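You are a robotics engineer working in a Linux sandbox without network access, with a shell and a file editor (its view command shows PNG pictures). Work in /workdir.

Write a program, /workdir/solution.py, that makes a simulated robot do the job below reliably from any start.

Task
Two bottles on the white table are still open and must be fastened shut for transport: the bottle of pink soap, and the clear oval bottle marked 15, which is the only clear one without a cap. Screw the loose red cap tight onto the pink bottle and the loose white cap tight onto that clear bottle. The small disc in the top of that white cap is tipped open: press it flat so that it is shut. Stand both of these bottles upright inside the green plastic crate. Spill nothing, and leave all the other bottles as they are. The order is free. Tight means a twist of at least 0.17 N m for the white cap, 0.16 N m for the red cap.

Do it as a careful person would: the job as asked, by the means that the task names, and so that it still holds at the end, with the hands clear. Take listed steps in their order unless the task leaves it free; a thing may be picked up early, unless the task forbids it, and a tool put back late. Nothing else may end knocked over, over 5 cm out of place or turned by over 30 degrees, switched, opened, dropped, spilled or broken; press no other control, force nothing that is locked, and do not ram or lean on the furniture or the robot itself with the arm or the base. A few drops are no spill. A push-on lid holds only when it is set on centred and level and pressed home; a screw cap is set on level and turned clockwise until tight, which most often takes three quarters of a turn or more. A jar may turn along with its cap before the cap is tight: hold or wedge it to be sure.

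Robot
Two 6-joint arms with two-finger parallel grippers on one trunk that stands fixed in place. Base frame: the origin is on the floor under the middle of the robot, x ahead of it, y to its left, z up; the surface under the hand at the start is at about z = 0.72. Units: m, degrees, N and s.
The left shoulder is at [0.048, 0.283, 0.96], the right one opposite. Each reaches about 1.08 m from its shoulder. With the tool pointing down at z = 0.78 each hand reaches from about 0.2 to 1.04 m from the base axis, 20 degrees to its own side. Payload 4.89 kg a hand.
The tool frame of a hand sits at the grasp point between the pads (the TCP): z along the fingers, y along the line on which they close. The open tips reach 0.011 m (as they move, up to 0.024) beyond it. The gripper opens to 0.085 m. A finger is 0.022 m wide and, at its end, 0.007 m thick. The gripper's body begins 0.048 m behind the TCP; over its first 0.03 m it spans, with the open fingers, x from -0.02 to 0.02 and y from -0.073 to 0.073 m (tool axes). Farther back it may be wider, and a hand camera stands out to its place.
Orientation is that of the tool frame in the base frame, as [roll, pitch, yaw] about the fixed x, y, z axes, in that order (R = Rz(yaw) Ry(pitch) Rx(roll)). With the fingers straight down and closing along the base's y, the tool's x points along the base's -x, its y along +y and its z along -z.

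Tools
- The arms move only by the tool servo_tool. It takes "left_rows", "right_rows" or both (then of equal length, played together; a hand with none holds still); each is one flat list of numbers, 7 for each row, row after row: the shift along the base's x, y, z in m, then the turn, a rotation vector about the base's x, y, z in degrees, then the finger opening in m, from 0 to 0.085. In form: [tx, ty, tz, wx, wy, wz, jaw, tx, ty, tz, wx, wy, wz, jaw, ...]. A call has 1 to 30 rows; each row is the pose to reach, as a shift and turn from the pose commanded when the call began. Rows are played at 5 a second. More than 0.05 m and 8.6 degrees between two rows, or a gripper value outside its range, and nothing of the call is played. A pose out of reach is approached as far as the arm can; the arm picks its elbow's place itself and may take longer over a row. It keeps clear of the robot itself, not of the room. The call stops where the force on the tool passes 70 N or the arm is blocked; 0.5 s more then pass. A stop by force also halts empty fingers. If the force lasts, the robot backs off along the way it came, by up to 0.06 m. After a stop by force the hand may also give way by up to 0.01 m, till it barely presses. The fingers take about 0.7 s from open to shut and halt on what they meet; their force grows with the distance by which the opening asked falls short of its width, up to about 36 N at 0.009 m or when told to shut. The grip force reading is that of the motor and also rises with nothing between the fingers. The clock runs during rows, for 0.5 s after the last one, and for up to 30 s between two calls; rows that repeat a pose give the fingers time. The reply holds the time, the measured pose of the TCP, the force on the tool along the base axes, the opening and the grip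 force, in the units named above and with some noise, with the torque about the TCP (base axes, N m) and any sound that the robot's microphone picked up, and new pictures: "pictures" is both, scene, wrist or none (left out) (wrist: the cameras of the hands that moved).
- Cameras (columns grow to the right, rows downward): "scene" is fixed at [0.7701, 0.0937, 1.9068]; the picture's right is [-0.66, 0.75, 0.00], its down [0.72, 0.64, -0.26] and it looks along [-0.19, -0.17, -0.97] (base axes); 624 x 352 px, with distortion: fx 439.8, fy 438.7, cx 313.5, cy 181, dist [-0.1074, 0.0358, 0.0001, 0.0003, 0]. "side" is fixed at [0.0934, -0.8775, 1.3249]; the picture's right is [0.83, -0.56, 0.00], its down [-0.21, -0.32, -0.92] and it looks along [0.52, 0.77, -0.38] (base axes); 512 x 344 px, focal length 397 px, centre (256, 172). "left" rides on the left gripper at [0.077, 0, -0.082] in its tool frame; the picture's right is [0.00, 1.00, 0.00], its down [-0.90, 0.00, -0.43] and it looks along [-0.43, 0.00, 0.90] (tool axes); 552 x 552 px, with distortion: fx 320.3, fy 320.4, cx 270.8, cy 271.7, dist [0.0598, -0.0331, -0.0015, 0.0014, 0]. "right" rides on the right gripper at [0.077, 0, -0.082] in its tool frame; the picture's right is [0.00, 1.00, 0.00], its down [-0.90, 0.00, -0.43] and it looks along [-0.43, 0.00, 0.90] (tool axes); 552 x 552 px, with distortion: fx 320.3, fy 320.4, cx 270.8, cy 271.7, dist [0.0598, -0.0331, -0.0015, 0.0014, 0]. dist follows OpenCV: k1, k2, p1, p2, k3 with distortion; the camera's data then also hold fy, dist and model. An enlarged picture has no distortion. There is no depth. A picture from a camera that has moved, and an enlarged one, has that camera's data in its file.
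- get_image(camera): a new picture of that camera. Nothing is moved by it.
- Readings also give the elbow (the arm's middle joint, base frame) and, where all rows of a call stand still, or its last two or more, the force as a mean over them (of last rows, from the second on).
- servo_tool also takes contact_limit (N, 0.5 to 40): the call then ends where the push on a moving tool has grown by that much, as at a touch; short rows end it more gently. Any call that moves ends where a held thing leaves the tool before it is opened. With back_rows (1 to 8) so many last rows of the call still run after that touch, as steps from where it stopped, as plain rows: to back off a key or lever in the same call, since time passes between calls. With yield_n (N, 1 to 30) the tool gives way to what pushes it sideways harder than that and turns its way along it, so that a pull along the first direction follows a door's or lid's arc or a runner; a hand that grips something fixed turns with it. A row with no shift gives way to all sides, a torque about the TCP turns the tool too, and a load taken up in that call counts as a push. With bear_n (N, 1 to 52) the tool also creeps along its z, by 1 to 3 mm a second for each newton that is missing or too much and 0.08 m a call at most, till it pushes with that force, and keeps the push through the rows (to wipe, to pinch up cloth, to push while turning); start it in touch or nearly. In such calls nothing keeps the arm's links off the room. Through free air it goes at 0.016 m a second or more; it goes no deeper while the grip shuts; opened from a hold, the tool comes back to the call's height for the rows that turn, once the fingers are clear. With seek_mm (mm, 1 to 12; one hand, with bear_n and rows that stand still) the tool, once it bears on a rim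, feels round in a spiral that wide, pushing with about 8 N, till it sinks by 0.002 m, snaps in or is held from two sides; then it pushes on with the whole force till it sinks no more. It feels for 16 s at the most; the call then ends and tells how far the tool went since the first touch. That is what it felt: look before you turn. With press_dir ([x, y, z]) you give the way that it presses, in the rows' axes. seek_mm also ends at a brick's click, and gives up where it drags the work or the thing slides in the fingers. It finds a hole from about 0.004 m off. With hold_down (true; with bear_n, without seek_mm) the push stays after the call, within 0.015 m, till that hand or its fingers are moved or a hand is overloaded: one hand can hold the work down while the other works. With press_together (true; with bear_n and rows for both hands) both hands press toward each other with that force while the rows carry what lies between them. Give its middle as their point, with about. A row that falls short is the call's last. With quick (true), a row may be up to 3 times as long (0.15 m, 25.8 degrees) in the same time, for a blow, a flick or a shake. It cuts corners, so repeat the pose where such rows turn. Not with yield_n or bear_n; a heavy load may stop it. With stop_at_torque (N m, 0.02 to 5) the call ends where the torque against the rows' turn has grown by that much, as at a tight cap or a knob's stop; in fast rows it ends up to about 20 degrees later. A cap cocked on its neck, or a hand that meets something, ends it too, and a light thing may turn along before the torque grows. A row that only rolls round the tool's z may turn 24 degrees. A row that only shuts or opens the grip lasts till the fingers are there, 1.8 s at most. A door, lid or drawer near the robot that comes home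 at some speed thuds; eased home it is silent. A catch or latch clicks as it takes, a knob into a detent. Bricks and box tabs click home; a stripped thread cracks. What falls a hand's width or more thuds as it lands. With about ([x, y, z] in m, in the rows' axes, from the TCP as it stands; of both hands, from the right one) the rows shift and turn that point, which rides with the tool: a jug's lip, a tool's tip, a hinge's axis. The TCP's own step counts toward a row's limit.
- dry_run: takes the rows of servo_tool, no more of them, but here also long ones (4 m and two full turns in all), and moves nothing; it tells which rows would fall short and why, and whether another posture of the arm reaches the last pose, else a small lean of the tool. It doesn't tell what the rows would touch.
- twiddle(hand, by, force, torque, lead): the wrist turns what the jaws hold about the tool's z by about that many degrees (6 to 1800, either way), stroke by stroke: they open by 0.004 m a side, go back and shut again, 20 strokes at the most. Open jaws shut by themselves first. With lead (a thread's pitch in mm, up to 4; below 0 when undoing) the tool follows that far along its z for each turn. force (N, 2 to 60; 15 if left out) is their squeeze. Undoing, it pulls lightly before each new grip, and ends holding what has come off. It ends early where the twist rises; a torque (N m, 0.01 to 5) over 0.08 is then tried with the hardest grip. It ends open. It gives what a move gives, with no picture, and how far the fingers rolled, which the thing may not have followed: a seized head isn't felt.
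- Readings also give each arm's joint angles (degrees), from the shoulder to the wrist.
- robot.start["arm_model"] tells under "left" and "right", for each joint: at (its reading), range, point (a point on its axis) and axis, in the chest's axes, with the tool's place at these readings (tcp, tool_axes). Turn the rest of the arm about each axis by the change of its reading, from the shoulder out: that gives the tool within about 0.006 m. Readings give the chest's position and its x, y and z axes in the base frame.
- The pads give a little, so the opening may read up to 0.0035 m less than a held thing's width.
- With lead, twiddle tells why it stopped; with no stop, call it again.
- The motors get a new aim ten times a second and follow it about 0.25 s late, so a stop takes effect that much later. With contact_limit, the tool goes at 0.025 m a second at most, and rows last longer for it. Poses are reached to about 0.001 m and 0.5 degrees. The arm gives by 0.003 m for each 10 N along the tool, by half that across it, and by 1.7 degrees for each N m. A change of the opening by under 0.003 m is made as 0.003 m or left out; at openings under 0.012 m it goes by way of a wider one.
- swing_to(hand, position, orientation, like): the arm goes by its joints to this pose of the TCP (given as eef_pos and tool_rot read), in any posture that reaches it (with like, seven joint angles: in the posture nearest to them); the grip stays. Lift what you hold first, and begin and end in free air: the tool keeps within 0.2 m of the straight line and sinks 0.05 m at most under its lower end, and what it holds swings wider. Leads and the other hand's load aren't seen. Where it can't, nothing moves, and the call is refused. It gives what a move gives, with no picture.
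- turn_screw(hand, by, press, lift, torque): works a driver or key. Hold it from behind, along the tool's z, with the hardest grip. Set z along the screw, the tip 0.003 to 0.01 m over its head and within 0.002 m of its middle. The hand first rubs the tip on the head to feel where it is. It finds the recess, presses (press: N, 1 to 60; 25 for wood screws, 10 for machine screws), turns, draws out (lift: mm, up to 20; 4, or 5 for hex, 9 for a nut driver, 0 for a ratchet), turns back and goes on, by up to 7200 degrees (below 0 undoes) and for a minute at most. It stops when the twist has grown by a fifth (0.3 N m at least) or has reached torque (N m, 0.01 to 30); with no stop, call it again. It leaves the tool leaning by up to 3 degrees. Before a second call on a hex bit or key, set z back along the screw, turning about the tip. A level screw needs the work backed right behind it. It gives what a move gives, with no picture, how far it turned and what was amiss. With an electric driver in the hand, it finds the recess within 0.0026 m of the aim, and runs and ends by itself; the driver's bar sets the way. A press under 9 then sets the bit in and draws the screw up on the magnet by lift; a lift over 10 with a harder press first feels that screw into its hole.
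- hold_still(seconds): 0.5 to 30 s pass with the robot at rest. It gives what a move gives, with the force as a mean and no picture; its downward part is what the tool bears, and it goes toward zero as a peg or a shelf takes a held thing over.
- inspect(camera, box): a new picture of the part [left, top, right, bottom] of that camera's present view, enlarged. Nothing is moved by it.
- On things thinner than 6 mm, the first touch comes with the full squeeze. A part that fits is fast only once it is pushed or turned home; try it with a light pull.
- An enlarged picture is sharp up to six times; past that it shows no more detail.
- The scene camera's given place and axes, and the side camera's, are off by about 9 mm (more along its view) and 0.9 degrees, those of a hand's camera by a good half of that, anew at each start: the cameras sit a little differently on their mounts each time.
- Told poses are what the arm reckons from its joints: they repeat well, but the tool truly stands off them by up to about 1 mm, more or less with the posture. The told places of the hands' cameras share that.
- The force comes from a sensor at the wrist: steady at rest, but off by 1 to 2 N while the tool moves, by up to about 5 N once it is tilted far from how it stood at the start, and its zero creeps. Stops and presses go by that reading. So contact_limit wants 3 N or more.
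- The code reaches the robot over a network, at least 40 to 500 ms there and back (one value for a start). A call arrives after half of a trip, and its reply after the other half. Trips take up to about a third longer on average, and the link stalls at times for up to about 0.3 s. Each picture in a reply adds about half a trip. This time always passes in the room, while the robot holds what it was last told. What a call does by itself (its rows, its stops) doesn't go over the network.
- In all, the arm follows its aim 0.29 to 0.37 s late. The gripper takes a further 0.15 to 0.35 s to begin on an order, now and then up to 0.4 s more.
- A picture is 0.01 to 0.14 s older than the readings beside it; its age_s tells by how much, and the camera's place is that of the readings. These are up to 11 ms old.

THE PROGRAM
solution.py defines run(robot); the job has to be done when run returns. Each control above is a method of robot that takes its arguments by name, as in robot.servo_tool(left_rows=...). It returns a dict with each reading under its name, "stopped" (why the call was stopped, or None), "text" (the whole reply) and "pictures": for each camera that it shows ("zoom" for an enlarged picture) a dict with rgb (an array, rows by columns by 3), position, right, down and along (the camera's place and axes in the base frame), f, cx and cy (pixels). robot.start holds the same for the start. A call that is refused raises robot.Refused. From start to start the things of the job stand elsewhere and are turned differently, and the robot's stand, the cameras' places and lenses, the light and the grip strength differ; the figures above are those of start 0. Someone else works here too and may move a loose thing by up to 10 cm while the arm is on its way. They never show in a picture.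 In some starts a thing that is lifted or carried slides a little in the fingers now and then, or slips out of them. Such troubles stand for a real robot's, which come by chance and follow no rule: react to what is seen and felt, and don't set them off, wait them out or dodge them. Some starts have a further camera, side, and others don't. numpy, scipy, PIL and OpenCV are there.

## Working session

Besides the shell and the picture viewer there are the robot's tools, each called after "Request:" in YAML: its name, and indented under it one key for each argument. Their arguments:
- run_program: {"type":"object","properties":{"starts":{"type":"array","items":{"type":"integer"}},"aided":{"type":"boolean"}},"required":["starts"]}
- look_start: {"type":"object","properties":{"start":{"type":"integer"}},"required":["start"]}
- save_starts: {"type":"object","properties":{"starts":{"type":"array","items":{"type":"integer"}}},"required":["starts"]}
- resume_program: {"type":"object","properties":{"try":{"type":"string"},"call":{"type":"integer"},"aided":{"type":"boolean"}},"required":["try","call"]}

Start 0 reads:
t: 0.0
left_eef_pos: [0.503, 0.2475, 1.1948]
left_tool_rot: [180.0, 0.0, -180.0]
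left_force: [0.0, 0.0, 0.0]
left_torque: [0.0, 0.0, 0.0]
left_gripper_width: 0.0853
left_grasp_force: 0.0
left_joint angles: [4.9, -4.3, 0.0, 86.5, 82.2, 90.0, 4.9]
left_elbow: [0.0271, 0.4159, 1.3841]
right_eef_pos: [0.5363, -0.163, 1.1631]
right_tool_rot: [-180.0, 0.0, -180.0]
right_force: [0.0, 0.0, 0.0]
right_torque: [0.0, 0.0, 0.0]
right_gripper_width: 0.0853
right_grasp_force: 0.0
right_joint angles: [14.0, 4.5, 0.0, 82.4, 86.8, 90.0, 14.0]
right_elbow: [0.0901, -0.405, 1.3838]
chest position: [-0.0001, -0.0003, 0.9599]
chest axes: [[1.0, 0.0, 0.0], [0.0, 1.0, 0.0], [0.0, 0.0, 1.0]]
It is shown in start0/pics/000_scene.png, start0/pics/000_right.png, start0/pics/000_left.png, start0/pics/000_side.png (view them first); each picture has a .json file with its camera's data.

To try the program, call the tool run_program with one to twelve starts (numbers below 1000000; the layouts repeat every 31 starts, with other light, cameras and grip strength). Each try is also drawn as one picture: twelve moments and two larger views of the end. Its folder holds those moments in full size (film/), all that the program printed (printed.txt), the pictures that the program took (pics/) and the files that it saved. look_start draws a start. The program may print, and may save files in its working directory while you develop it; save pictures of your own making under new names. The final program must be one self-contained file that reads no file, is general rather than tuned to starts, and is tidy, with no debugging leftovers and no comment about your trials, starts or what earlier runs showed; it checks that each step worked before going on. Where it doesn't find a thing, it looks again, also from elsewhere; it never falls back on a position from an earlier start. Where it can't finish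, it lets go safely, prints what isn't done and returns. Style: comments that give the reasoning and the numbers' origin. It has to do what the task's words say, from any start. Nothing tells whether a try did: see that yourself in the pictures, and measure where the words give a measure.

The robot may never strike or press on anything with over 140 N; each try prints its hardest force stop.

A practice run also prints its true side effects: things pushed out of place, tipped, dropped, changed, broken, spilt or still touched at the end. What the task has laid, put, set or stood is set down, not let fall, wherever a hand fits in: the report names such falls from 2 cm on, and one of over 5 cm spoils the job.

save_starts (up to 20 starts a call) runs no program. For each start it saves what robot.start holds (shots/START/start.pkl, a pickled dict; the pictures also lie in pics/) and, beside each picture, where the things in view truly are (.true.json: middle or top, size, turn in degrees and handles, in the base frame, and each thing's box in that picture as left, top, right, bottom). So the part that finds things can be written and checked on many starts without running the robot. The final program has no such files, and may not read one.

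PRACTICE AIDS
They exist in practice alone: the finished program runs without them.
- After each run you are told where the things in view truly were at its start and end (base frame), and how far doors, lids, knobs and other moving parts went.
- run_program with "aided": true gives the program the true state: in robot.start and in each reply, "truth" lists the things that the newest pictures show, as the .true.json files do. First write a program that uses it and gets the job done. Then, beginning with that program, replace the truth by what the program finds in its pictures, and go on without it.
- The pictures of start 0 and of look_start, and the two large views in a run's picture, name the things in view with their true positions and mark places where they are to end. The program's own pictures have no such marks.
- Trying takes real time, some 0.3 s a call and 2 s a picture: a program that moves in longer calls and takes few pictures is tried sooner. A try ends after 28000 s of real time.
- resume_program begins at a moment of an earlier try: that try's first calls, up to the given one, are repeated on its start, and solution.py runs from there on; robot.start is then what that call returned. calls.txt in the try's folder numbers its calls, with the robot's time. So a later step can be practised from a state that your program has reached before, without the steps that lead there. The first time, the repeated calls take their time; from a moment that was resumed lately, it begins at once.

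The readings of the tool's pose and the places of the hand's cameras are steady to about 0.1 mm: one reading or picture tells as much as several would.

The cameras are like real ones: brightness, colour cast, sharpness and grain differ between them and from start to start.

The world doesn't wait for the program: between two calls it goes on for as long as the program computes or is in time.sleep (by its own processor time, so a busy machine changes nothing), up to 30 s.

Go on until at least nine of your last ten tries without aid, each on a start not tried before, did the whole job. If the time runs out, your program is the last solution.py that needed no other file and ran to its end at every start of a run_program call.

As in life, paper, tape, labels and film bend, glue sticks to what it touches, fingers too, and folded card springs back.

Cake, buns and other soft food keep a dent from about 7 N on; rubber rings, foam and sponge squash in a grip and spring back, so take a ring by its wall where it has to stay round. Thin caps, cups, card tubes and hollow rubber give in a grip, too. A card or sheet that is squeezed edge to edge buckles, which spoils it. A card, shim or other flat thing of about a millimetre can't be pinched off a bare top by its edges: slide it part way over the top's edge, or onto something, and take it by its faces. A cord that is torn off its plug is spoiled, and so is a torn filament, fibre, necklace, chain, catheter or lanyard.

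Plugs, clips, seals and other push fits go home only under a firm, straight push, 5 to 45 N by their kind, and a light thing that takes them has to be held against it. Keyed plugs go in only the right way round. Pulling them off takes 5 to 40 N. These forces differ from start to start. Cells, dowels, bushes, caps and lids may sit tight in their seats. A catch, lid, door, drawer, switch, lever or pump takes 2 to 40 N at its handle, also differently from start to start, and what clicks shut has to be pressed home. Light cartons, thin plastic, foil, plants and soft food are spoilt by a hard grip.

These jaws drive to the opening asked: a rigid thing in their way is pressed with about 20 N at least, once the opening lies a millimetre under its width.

```bash
cd /workdir; ls -laR . | head -50; cat start0/pics/*.json; nproc; free -g; python3 -c "import cv2, scipy, numpy; print(cv2.__version__, scipy.__version__, numpy.__version__)"; pip list 2>/dev/null
```

```text
.:
total 16
drwxr-xr-x  4 agent agent 4096 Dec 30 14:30 .
drwxr-xr-x 22 root  root  4096 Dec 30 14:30 ..
drwxr-xr-x  2 agent agent 4096 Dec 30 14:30 pics
drwxr-xr-x  3 agent agent 4096 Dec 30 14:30 start0

./pics:
total 8
drwxr-xr-x 2 agent agent 4096 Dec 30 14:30 .
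drwxr-xr-x 4 agent agent 4096 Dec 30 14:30 ..

./start0:
total 12
drwxr-xr-x 3 agent agent 4096 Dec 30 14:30 .
drwxr-xr-x 4 agent agent 4096 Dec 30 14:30 ..
drwxr-xr-x 2 agent agent 4096 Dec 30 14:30 pics

./start0/pics:
total 1476
drwxr-xr-x 2 agent agent   4096 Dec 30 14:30 .
drwxr-xr-x 3 agent agent   4096 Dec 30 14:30 ..
-rw-r--r-- 1 agent agent    272 Jan  1  1970 000_left.json
-rw-r--r-- 1 agent agent 362675 Jan  1  1970 000_left.png
-rw-r--r-- 1 agent agent    274 Jan  1  1970 000_right.json
-rw-r--r-- 1 agent agent 477306 Jan  1  1970 000_right.png
-rw-r--r-- 1 agent agent    276 Jan  1  1970 000_scene.json
-rw-r--r-- 1 agent agent 347633 Jan  1  1970 000_scene.png
-rw-r--r-- 1 agent agent    199 Jan  1  1970 000_side.json
-rw-r--r-- 1 agent agent 294768 Jan  1  1970 000_side.png
{"position": [0.4255, 0.2481, 1.2765], "right": [0.0004, 1.0, 0.0013], "down": [0.9032, -0.001, 0.4294], "along": [0.4294, 0.001, -0.9032], "f": 320.3, "cx": 270.8, "cy": 271.7, "fy": 320.4, "dist": [0.0598, -0.0331, -0.0015, 0.0014, 0], "model": "radial", "age_s": 0.044}{"position": [0.4584, -0.164, 1.2454], "right": [0.0003, 1.0, 0.0015], "down": [0.9032, -0.0009, 0.4292], "along": [0.4292, 0.0013, -0.9032], "f": 320.3, "cx": 270.8, "cy": 271.7, "fy": 320.4, "dist": [0.0598, -0.0331, -0.0015, 0.0014, 0], "model": "radial", "age_s": 0.045}{"position": [0.7701, 0.0937, 1.9068], "right": [-0.6629, 0.7487, 0.0], "down": [0.7237, 0.6407, -0.2566], "along": [-0.1921, -0.1701, -0.9665], "f": 439.8, "cx": 313.5, "cy": 181.0, "fy": 438.7, "dist": [-0.1074, 0.0358, 0.0001, 0.0003, 0], "model": "radial", "age_s": 0.035}{"position": [0.0934, -0.8775, 1.3249], "right": [0.8292, -0.5589, 0.0], "down": [-0.2139, -0.3173, -0.9239], "along": [0.5163, 0.7661, -0.3827], "f": 397.2, "cx": 256.0, "cy": 172.0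, "age_s": 0.034}2
               total        used        free      shared  buff/cache   available
Mem:               3           0           3           0           0           3
Swap:              0           0           0
4.12.0 1.16.1 2.3.5
```

View /workdir/start0/pics/000_scene.png

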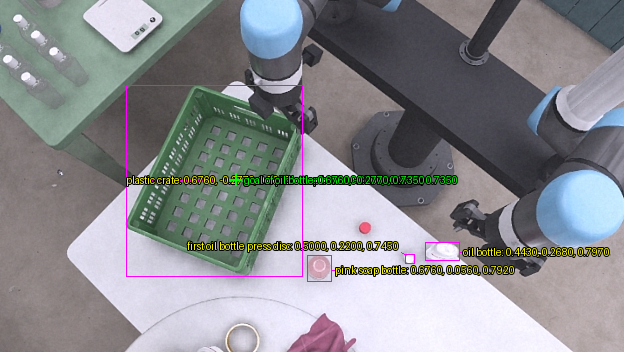

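View /workdir/start0/pics/000_right.png

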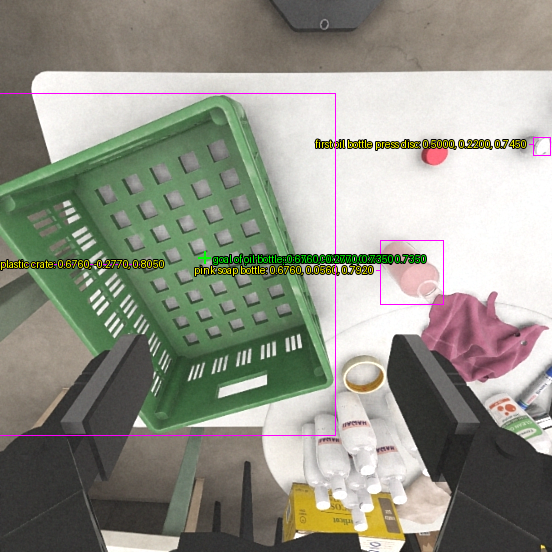

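View /workdir/start0/pics/000_left.png

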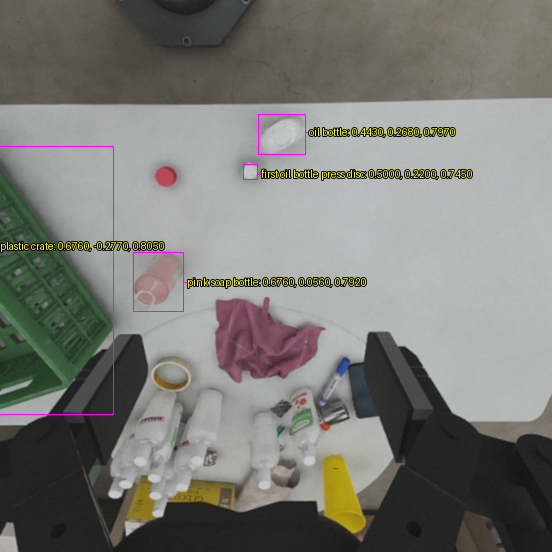

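View /workdir/start0/pics/000_side.png

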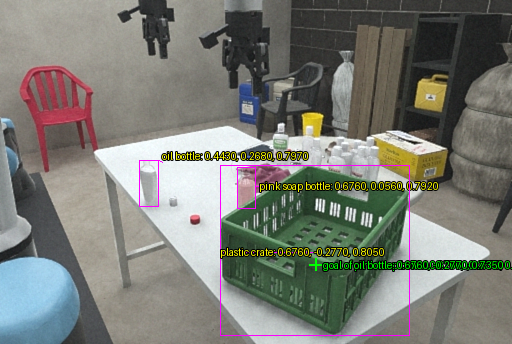

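Request:
save_starts:
  starts: [0,1,2,3,4,5,6,7,8,9,10,11,12,13,14,15,16,17,18,19]

```text
shots/0: start.pkl, pics/000_scene.true.json, pics/000_right.true.json, pics/000_left.true.json, pics/000_side.true.json
shots/1: start.pkl, pics/000_scene.true.json, pics/000_right.true.json, pics/000_left.true.json, pics/000_side.true.json
shots/2: start.pkl, pics/000_scene.true.json, pics/000_right.true.json, pics/000_left.true.json, pics/000_side.true.json
shots/3: start.pkl, pics/000_scene.true.json, pics/000_right.true.json, pics/000_left.true.json, pics/000_side.true.json
shots/4: start.pkl, pics/000_scene.true.json, pics/000_right.true.json, pics/000_left.true.json, pics/000_side.true.json
shots/5: start.pkl, pics/000_scene.true.json, pics/000_right.true.json, pics/000_left.true.json, pics/000_side.true.json
shots/6: start.pkl, pics/000_scene.true.json, pics/000_right.true.json, pics/000_left.true.json, pics/000_side.true.json
shots/7: start.pkl, pics/000_scene.true.json, pics/000_right.true.json, pics/000_left.true.json, pics/000_side.true.json
shots/8: start.pkl, pics/000_scene.true.json, pics/000_right.true.json, pics/000_left.true.json, pics/000_side.true.json
shots/9: start.pkl, pics/000_scene.true.json, pics/000_right.true.json, pics/000_left.true.json, pics/000_side.true.json
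shots/10: start.pkl, pics/000_scene.true.json, pics/000_right.true.json, pics/000_left.true.json, pics/000_side.true.json
shots/11: start.pkl, pics/000_scene.true.json, pics/000_right.true.json, pics/000_left.true.json, pics/000_side.true.json
shots/12: start.pkl, pics/000_scene.true.json, pics/000_right.true.json, pics/000_left.true.json, pics/000_side.true.json
shots/13: start.pkl, pics/000_scene.true.json, pics/000_right.true.json, pics/000_left.true.json, pics/000_side.true.json
shots/14: start.pkl, pics/000_scene.true.json, pics/000_right.true.json, pics/000_left.true.json, pics/000_side.true.json
shots/15: start.pkl, pics/000_scene.true.json, pics/000_right.true.json, pics/000_left.true.json, pics/000_side.true.json
shots/16: start.pkl, pics/000_scene.true.json, pics/000_right.true.json, pics/000_left.true.json, pics/000_side.true.json
shots/17: start.pkl, pics/000_scene.true.json, pics/000_right.true.json, pics/000_left.true.json, pics/000_side.true.json
shots/18: start.pkl, pics/000_scene.true.json, pics/000_right.true.json, pics/000_left.true.json, pics/000_side.true.json
shots/19: start.pkl, pics/000_scene.true.json, pics/000_right.true.json, pics/000_left.true.json, pics/000_side.true.json
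```

```bash
cd /workdir; ls -R shots/0 shots/1; for f in shots/0/pics/*.true.json; do echo $f; cat $f; echo; done; python3 -c "
import pickle
s=pickle.load(open('shots/0/start.pkl','rb'))
for k,v in s.items():
    if k=='pictures':
        for c,p in v.items(): print(c,{a:(b if a!='rgb' else b.shape) for a,b in p.items()})
    else: print(k,v)
"
```

```text
shots/0:
pics
start.pkl

shots/0/pics:
000_left.json
000_left.png
000_left.true.json
000_right.json
000_right.png
000_right.true.json
000_scene.json
000_scene.png
000_scene.true.json
000_side.json
000_side.png
000_side.true.json

shots/1:
pics
start.pkl

shots/1/pics:
000_left.json
000_left.png
000_left.true.json
000_right.json
000_right.png
000_right.true.json
000_scene.json
000_scene.png
000_scene.true.json
000_side.json
000_side.png
000_side.true.json
shots/0/pics/000_left.true.json
{"time_s": 0.0, "things": [{"name": "pink soap bottle", "centre": [0.676, 0.056, 0.792], "size": [0.057, 0.057, 0.145], "yaw": 94.0, "tilt": 0, "foot_top_z": [0.72, 0.865], "box": [133, 252, 183, 311]}, {"name": "oil bottle", "centre": [0.443, 0.268, 0.797], "size": [0.065, 0.036, 0.154], "yaw": 116.0, "tilt": 0, "foot_top_z": [0.72, 0.874], "box": [258, 114, 305, 154]}, {"name": "first oil bottle press disc", "centre": [0.5, 0.22, 0.745], "handles": [[0.501, 0.227, 0.745]], "moves": "turns", "axis": [-0.98, 0.17, 0.0], "pivot": [0.5, 0.22, 0.744], "now": 22.0, "shut_open": [0.0, 22.0], "box": [243, 164, 257, 179]}, {"name": "plastic crate", "centre": [0.676, -0.277, 0.805], "size": [0.4, 0.3, 0.17], "yaw": 20.0, "tilt": 0, "foot_top_z": [0.72, 0.89], "handles": [[0.493, -0.344, 0.875], [0.859, -0.21, 0.875]], "box": [-15, 146, 113, 414]}]}
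shots/0/pics/000_right.true.json
{"time_s": 0.0, "things": [{"name": "pink soap bottle", "centre": [0.676, 0.056, 0.792], "size": [0.057, 0.057, 0.145], "yaw": 94.0, "tilt": 0, "foot_top_z": [0.72, 0.865], "box": [380, 240, 443, 304]}, {"name": "oil bottle", "centre": [0.443, 0.268, 0.797], "size": [0.065, 0.036, 0.154], "yaw": 116.0, "tilt": 0, "foot_top_z": [0.72, 0.874]}, {"name": "first oil bottle press disc", "centre": [0.5, 0.22, 0.745], "handles": [[0.501, 0.227, 0.745]], "moves": "turns", "axis": [-0.98, 0.17, 0.0], "pivot": [0.5, 0.22, 0.744], "now": 22.0, "shut_open": [0.0, 22.0], "box": [533, 137, 550, 155]}, {"name": "plastic crate", "centre": [0.676, -0.277, 0.805], "size": [0.4, 0.3, 0.17], "yaw": 20.0, "tilt": 0, "foot_top_z": [0.72, 0.89], "handles": [[0.493, -0.344, 0.875], [0.859, -0.21, 0.875]], "box": [-15, 93, 335, 435]}]}
shots/0/pics/000_scene.true.json
{"time_s": 0.0, "things": [{"name": "pink soap bottle", "centre": [0.676, 0.056, 0.792], "size": [0.057, 0.057, 0.145], "yaw": 94.0, "tilt": 0, "foot_top_z": [0.72, 0.865], "box": [307, 255, 331, 281]}, {"name": "oil bottle", "centre": [0.443, 0.268, 0.797], "size": [0.065, 0.036, 0.154], "yaw": 116.0, "tilt": 0, "foot_top_z": [0.72, 0.874], "box": [425, 242, 459, 260]}, {"name": "first oil bottle press disc", "centre": [0.5, 0.22, 0.745], "handles": [[0.501, 0.227, 0.745]], "moves": "turns", "axis": [-0.98, 0.17, 0.0], "pivot": [0.5, 0.22, 0.744], "now": 22.0, "shut_open": [0.0, 22.0], "box": [405, 254, 414, 263]}, {"name": "plastic crate", "centre": [0.676, -0.277, 0.805], "size": [0.4, 0.3, 0.17], "yaw": 20.0, "tilt": 0, "foot_top_z": [0.72, 0.89], "handles": [[0.493, -0.344, 0.875], [0.859, -0.21, 0.875]], "box": [126, 85, 302, 276]}]}
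shots/0/pics/000_side.true.json
{"time_s": 0.0, "things": [{"name": "pink soap bottle", "centre": [0.676, 0.056, 0.792], "size": [0.057, 0.057, 0.145], "yaw": 94.0, "tilt": 0, "foot_top_z": [0.72, 0.865], "box": [237, 167, 255, 208]}, {"name": "oil bottle", "centre": [0.443, 0.268, 0.797], "size": [0.065, 0.036, 0.154], "yaw": 116.0, "tilt": 0, "foot_top_z": [0.72, 0.874], "box": [139, 160, 158, 206]}, {"name": "first oil bottle press disc", "centre": [0.5, 0.22, 0.745], "handles": [[0.501, 0.227, 0.745]], "moves": "turns", "axis": [-0.98, 0.17, 0.0], "pivot": [0.5, 0.22, 0.744], "now": 22.0, "shut_open": [0.0, 22.0]}, {"name": "plastic crate", "centre": [0.676, -0.277, 0.805], "size": [0.4, 0.3, 0.17], "yaw": 20.0, "tilt": 0, "foot_top_z": [0.72, 0.89], "handles": [[0.493, -0.344, 0.875], [0.859, -0.21, 0.875]], "box": [220, 165, 409, 335]}]}
stopped None
text t: 0.0
left_eef_pos: [0.503, 0.2475, 1.1948]
left_tool_rot: [180.0, 0.0, -180.0]
left_force: [0.0, 0.0, 0.0]
left_torque: [0.0, 0.0, 0.0]
left_gripper_width: 0.0853
left_grasp_force: 0.0
left_joint angles: [4.9, -4.3, 0.0, 86.5, 82.2, 90.0, 4.9]
left_elbow: [0.0271, 0.4159, 1.3841]
right_eef_pos: [0.5363, -0.163, 1.1631]
right_tool_rot: [-180.0, 0.0, -180.0]
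right_force: [0.0, 0.0, 0.0]
right_torque: [0.0, 0.0, 0.0]
right_gripper_width: 0.0853
right_grasp_force: 0.0
right_joint angles: [14.0, 4.5, 0.0, 82.4, 86.8, 90.0, 14.0]
right_elbow: [0.0901, -0.405, 1.3838]
chest position: [-0.0001, -0.0003, 0.9599]
chest axes: [[1.0, 0.0, 0.0], [0.0, 1.0, 0.0], [0.0, 0.0, 1.0]]
t 0.0
left_eef_pos [0.503, 0.2475, 1.1948]
left_tool_rot [180.0, 0.0, -180.0]
left_force [0.0, 0.0, 0.0]
left_torque [0.0, 0.0, 0.0]
left_gripper_width 0.0853
left_grasp_force 0.0
left_joint angles [4.9, -4.3, 0.0, 86.5, 82.2, 90.0, 4.9]
left_elbow [0.0271, 0.4159, 1.3841]
right_eef_pos [0.5363, -0.163, 1.1631]
right_tool_rot [-180.0, 0.0, -180.0]
right_force [0.0, 0.0, 0.0]
right_torque [0.0, 0.0, 0.0]
right_gripper_width 0.0853
right_grasp_force 0.0
right_joint angles [14.0, 4.5, 0.0, 82.4, 86.8, 90.0, 14.0]
right_elbow [0.0901, -0.405, 1.3838]
chest position [-0.0001, -0.0003, 0.9599]
chest axes [[1.0, 0.0, 0.0], [0.0, 1.0, 0.0], [0.0, 0.0, 1.0]]
scene {'position': array([0.7701, 0.0937, 1.9068]), 'right': array([-0.6629,  0.7487,  0.    ]), 'down': array([ 0.7237,  0.6407, -0.2566]), 'along': array([-0.1921, -0.1701, -0.9665]), 'f': 439.8, 'cx': 313.5, 'cy': 181.0, 'fy': 438.7, 'dist': array([-1.074e-01,  3.580e-02,  1.000e-04,  3.000e-04,  0.000e+00]), 'model': 'radial', 'age_s': 0.035, 'rgb': (352, 624, 3)}
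right {'position': array([ 0.4584, -0.164 ,  1.2454]), 'right': array([3.0e-04, 1.0e+00, 1.5e-03]), 'down': array([ 9.032e-01, -9.000e-04,  4.292e-01]), 'along': array([ 0.4292,  0.0013, -0.9032]), 'f': 320.3, 'cx': 270.8, 'cy': 271.7, 'fy': 320.4, 'dist': array([ 0.0598, -0.0331, -0.0015,  0.0014,  0.    ]), 'model': 'radial', 'age_s': 0.045, 'rgb': (552, 552, 3)}
left {'position': array([0.4255, 0.2481, 1.2765]), 'right': array([4.0e-04, 1.0e+00, 1.3e-03]), 'down': array([ 0.9032, -0.001 ,  0.4294]), 'along': array([ 0.4294,  0.001 , -0.9032]), 'f': 320.3, 'cx': 270.8, 'cy': 271.7, 'fy': 320.4, 'dist': array([ 0.0598, -0.0331, -0.0015,  0.0014,  0.    ]), 'model': 'radial', 'age_s': 0.044, 'rgb': (552, 552, 3)}
side {'position': array([ 0.0934, -0.8775,  1.3249]), 'right': array([ 0.8292, -0.5589,  0.    ]), 'down': array([-0.2139, -0.3173, -0.9239]), 'along': array([ 0.5163,  0.7661, -0.3827]), 'f': 397.2, 'cx': 256.0, 'cy': 172.0, 'age_s': 0.034, 'rgb': (344, 512, 3)}
arm_model {'left': {'at': [4.92, -4.32, 0.0, 86.53, 82.2, 90.0, 4.92], 'range': [[-170.0, 170.0], [-95.0, 112.0], [0.0, 0.0], [2.0, 164.0], [-66.0, 273.0], [-170.0, 170.0], [-175.0, 175.0]], 'point': [[0.06, 0.42, 0.0], [0.0482, 0.2825, 0.0], [0.0482, 0.2825, 0.0], [0.0275, 0.4158, 0.4238], [0.4144, 0.3825, 0.4769], [0.4036, 0.2559, 0.4769], [0.5032, 0.2474, 0.3769]], 'axis': [[0.0, 0.0, -1.0], [0.0858, 0.9963, 0.0], [0.0, 0.0, 0.0], [0.0858, 0.9963, 0.0], [-0.0858, -0.9963, 0.0], [0.9963, -0.0858, -0.0003], [0.0003, 0.0, 1.0]], 'slides': [False, False, False, False, False, False, False], 'tcp': [0.5031, 0.2474, 0.2349], 'tool_axes': [[-1.0, -0.0001, 0.0003], [-0.0001, 1.0, 0.0], [-0.0003, 0.0, -1.0]]}, 'right': {'at': [14.02, 4.46, 0.0, 82.4, 86.84, 90.0, 14.02], 'range': [[-170.0, 170.0], [-95.0, 112.0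], [0.0, 0.0], [2.0, 164.0], [-66.0, 273.0], [-170.0, 170.0], [-175.0, 175.0]], 'point': [[0.06, -0.42, 0.0], [0.0266, -0.2861, 0.0], [0.0266, -0.2861, 0.0], [0.0903, -0.4052, 0.4237], [0.4701, -0.3104, 0.4452], [0.4393, -0.1872, 0.4452], [0.5363, -0.163, 0.3452]], 'axis': [[0.0, 0.0, 1.0], [-0.2422, 0.9702, 0.0], [0.0, 0.0, 0.0], [-0.2422, 0.9702, 0.0], [0.2422, -0.9702, 0.0], [-0.9702, -0.2422, 0.0004], [-0.0003, -0.0001, -1.0]], 'slides': [False, False, False, False, False, False, False], 'tcp': [0.5363, -0.163, 0.2031], 'tool_axes': [[-1.0, 0.0, 0.0003], [0.0001, 1.0, -0.0001], [-0.0003, -0.0001, -1.0]]}}
```

Request:
save_starts:
  starts: [20,21,22,23,24,25,26,27,28,29,30,31,32,33,34,35,36,37,38,39]

```text
shots/20: start.pkl, pics/000_scene.true.json, pics/000_right.true.json, pics/000_left.true.json, pics/000_side.true.json
shots/21: start.pkl, pics/000_scene.true.json, pics/000_right.true.json, pics/000_left.true.json, pics/000_side.true.json
shots/22: start.pkl, pics/000_scene.true.json, pics/000_right.true.json, pics/000_left.true.json, pics/000_side.true.json
shots/23: start.pkl, pics/000_scene.true.json, pics/000_right.true.json, pics/000_left.true.json, pics/000_side.true.json
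shots/24: start.pkl, pics/000_scene.true.json, pics/000_right.true.json, pics/000_left.true.json, pics/000_side.true.json
shots/25: start.pkl, pics/000_scene.true.json, pics/000_right.true.json, pics/000_left.true.json, pics/000_side.true.json
shots/26: start.pkl, pics/000_scene.true.json, pics/000_right.true.json, pics/000_left.true.json, pics/000_side.true.json
shots/27: start.pkl, pics/000_scene.true.json, pics/000_right.true.json, pics/000_left.true.json, pics/000_side.true.json
shots/28: start.pkl, pics/000_scene.true.json, pics/000_right.true.json, pics/000_left.true.json, pics/000_side.true.json
shots/29: start.pkl, pics/000_scene.true.json, pics/000_right.true.json, pics/000_left.true.json, pics/000_side.true.json
shots/30: start.pkl, pics/000_scene.true.json, pics/000_right.true.json, pics/000_left.true.json, pics/000_side.true.json
shots/31: start.pkl, pics/000_scene.true.json, pics/000_right.true.json, pics/000_left.true.json, pics/000_side.true.json
shots/32: start.pkl, pics/000_scene.true.json, pics/000_right.true.json, pics/000_left.true.json, pics/000_side.true.json
shots/33: start.pkl, pics/000_scene.true.json, pics/000_right.true.json, pics/000_left.true.json, pics/000_side.true.json
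shots/34: start.pkl, pics/000_scene.true.json, pics/000_right.true.json, pics/000_left.true.json, pics/000_side.true.json
shots/35: start.pkl, pics/000_scene.true.json, pics/000_right.true.json, pics/000_left.true.json, pics/000_side.true.json
shots/36: start.pkl, pics/000_scene.true.json, pics/000_right.true.json, pics/000_left.true.json, pics/000_side.true.json
shots/37: start.pkl, pics/000_scene.true.json, pics/000_right.true.json, pics/000_left.true.json, pics/000_side.true.json
shots/38: start.pkl, pics/000_scene.true.json, pics/000_right.true.json, pics/000_left.true.json, pics/000_side.true.json
shots/39: start.pkl, pics/000_scene.true.json, pics/000_right.true.json, pics/000_left.true.json, pics/000_side.true.json
```

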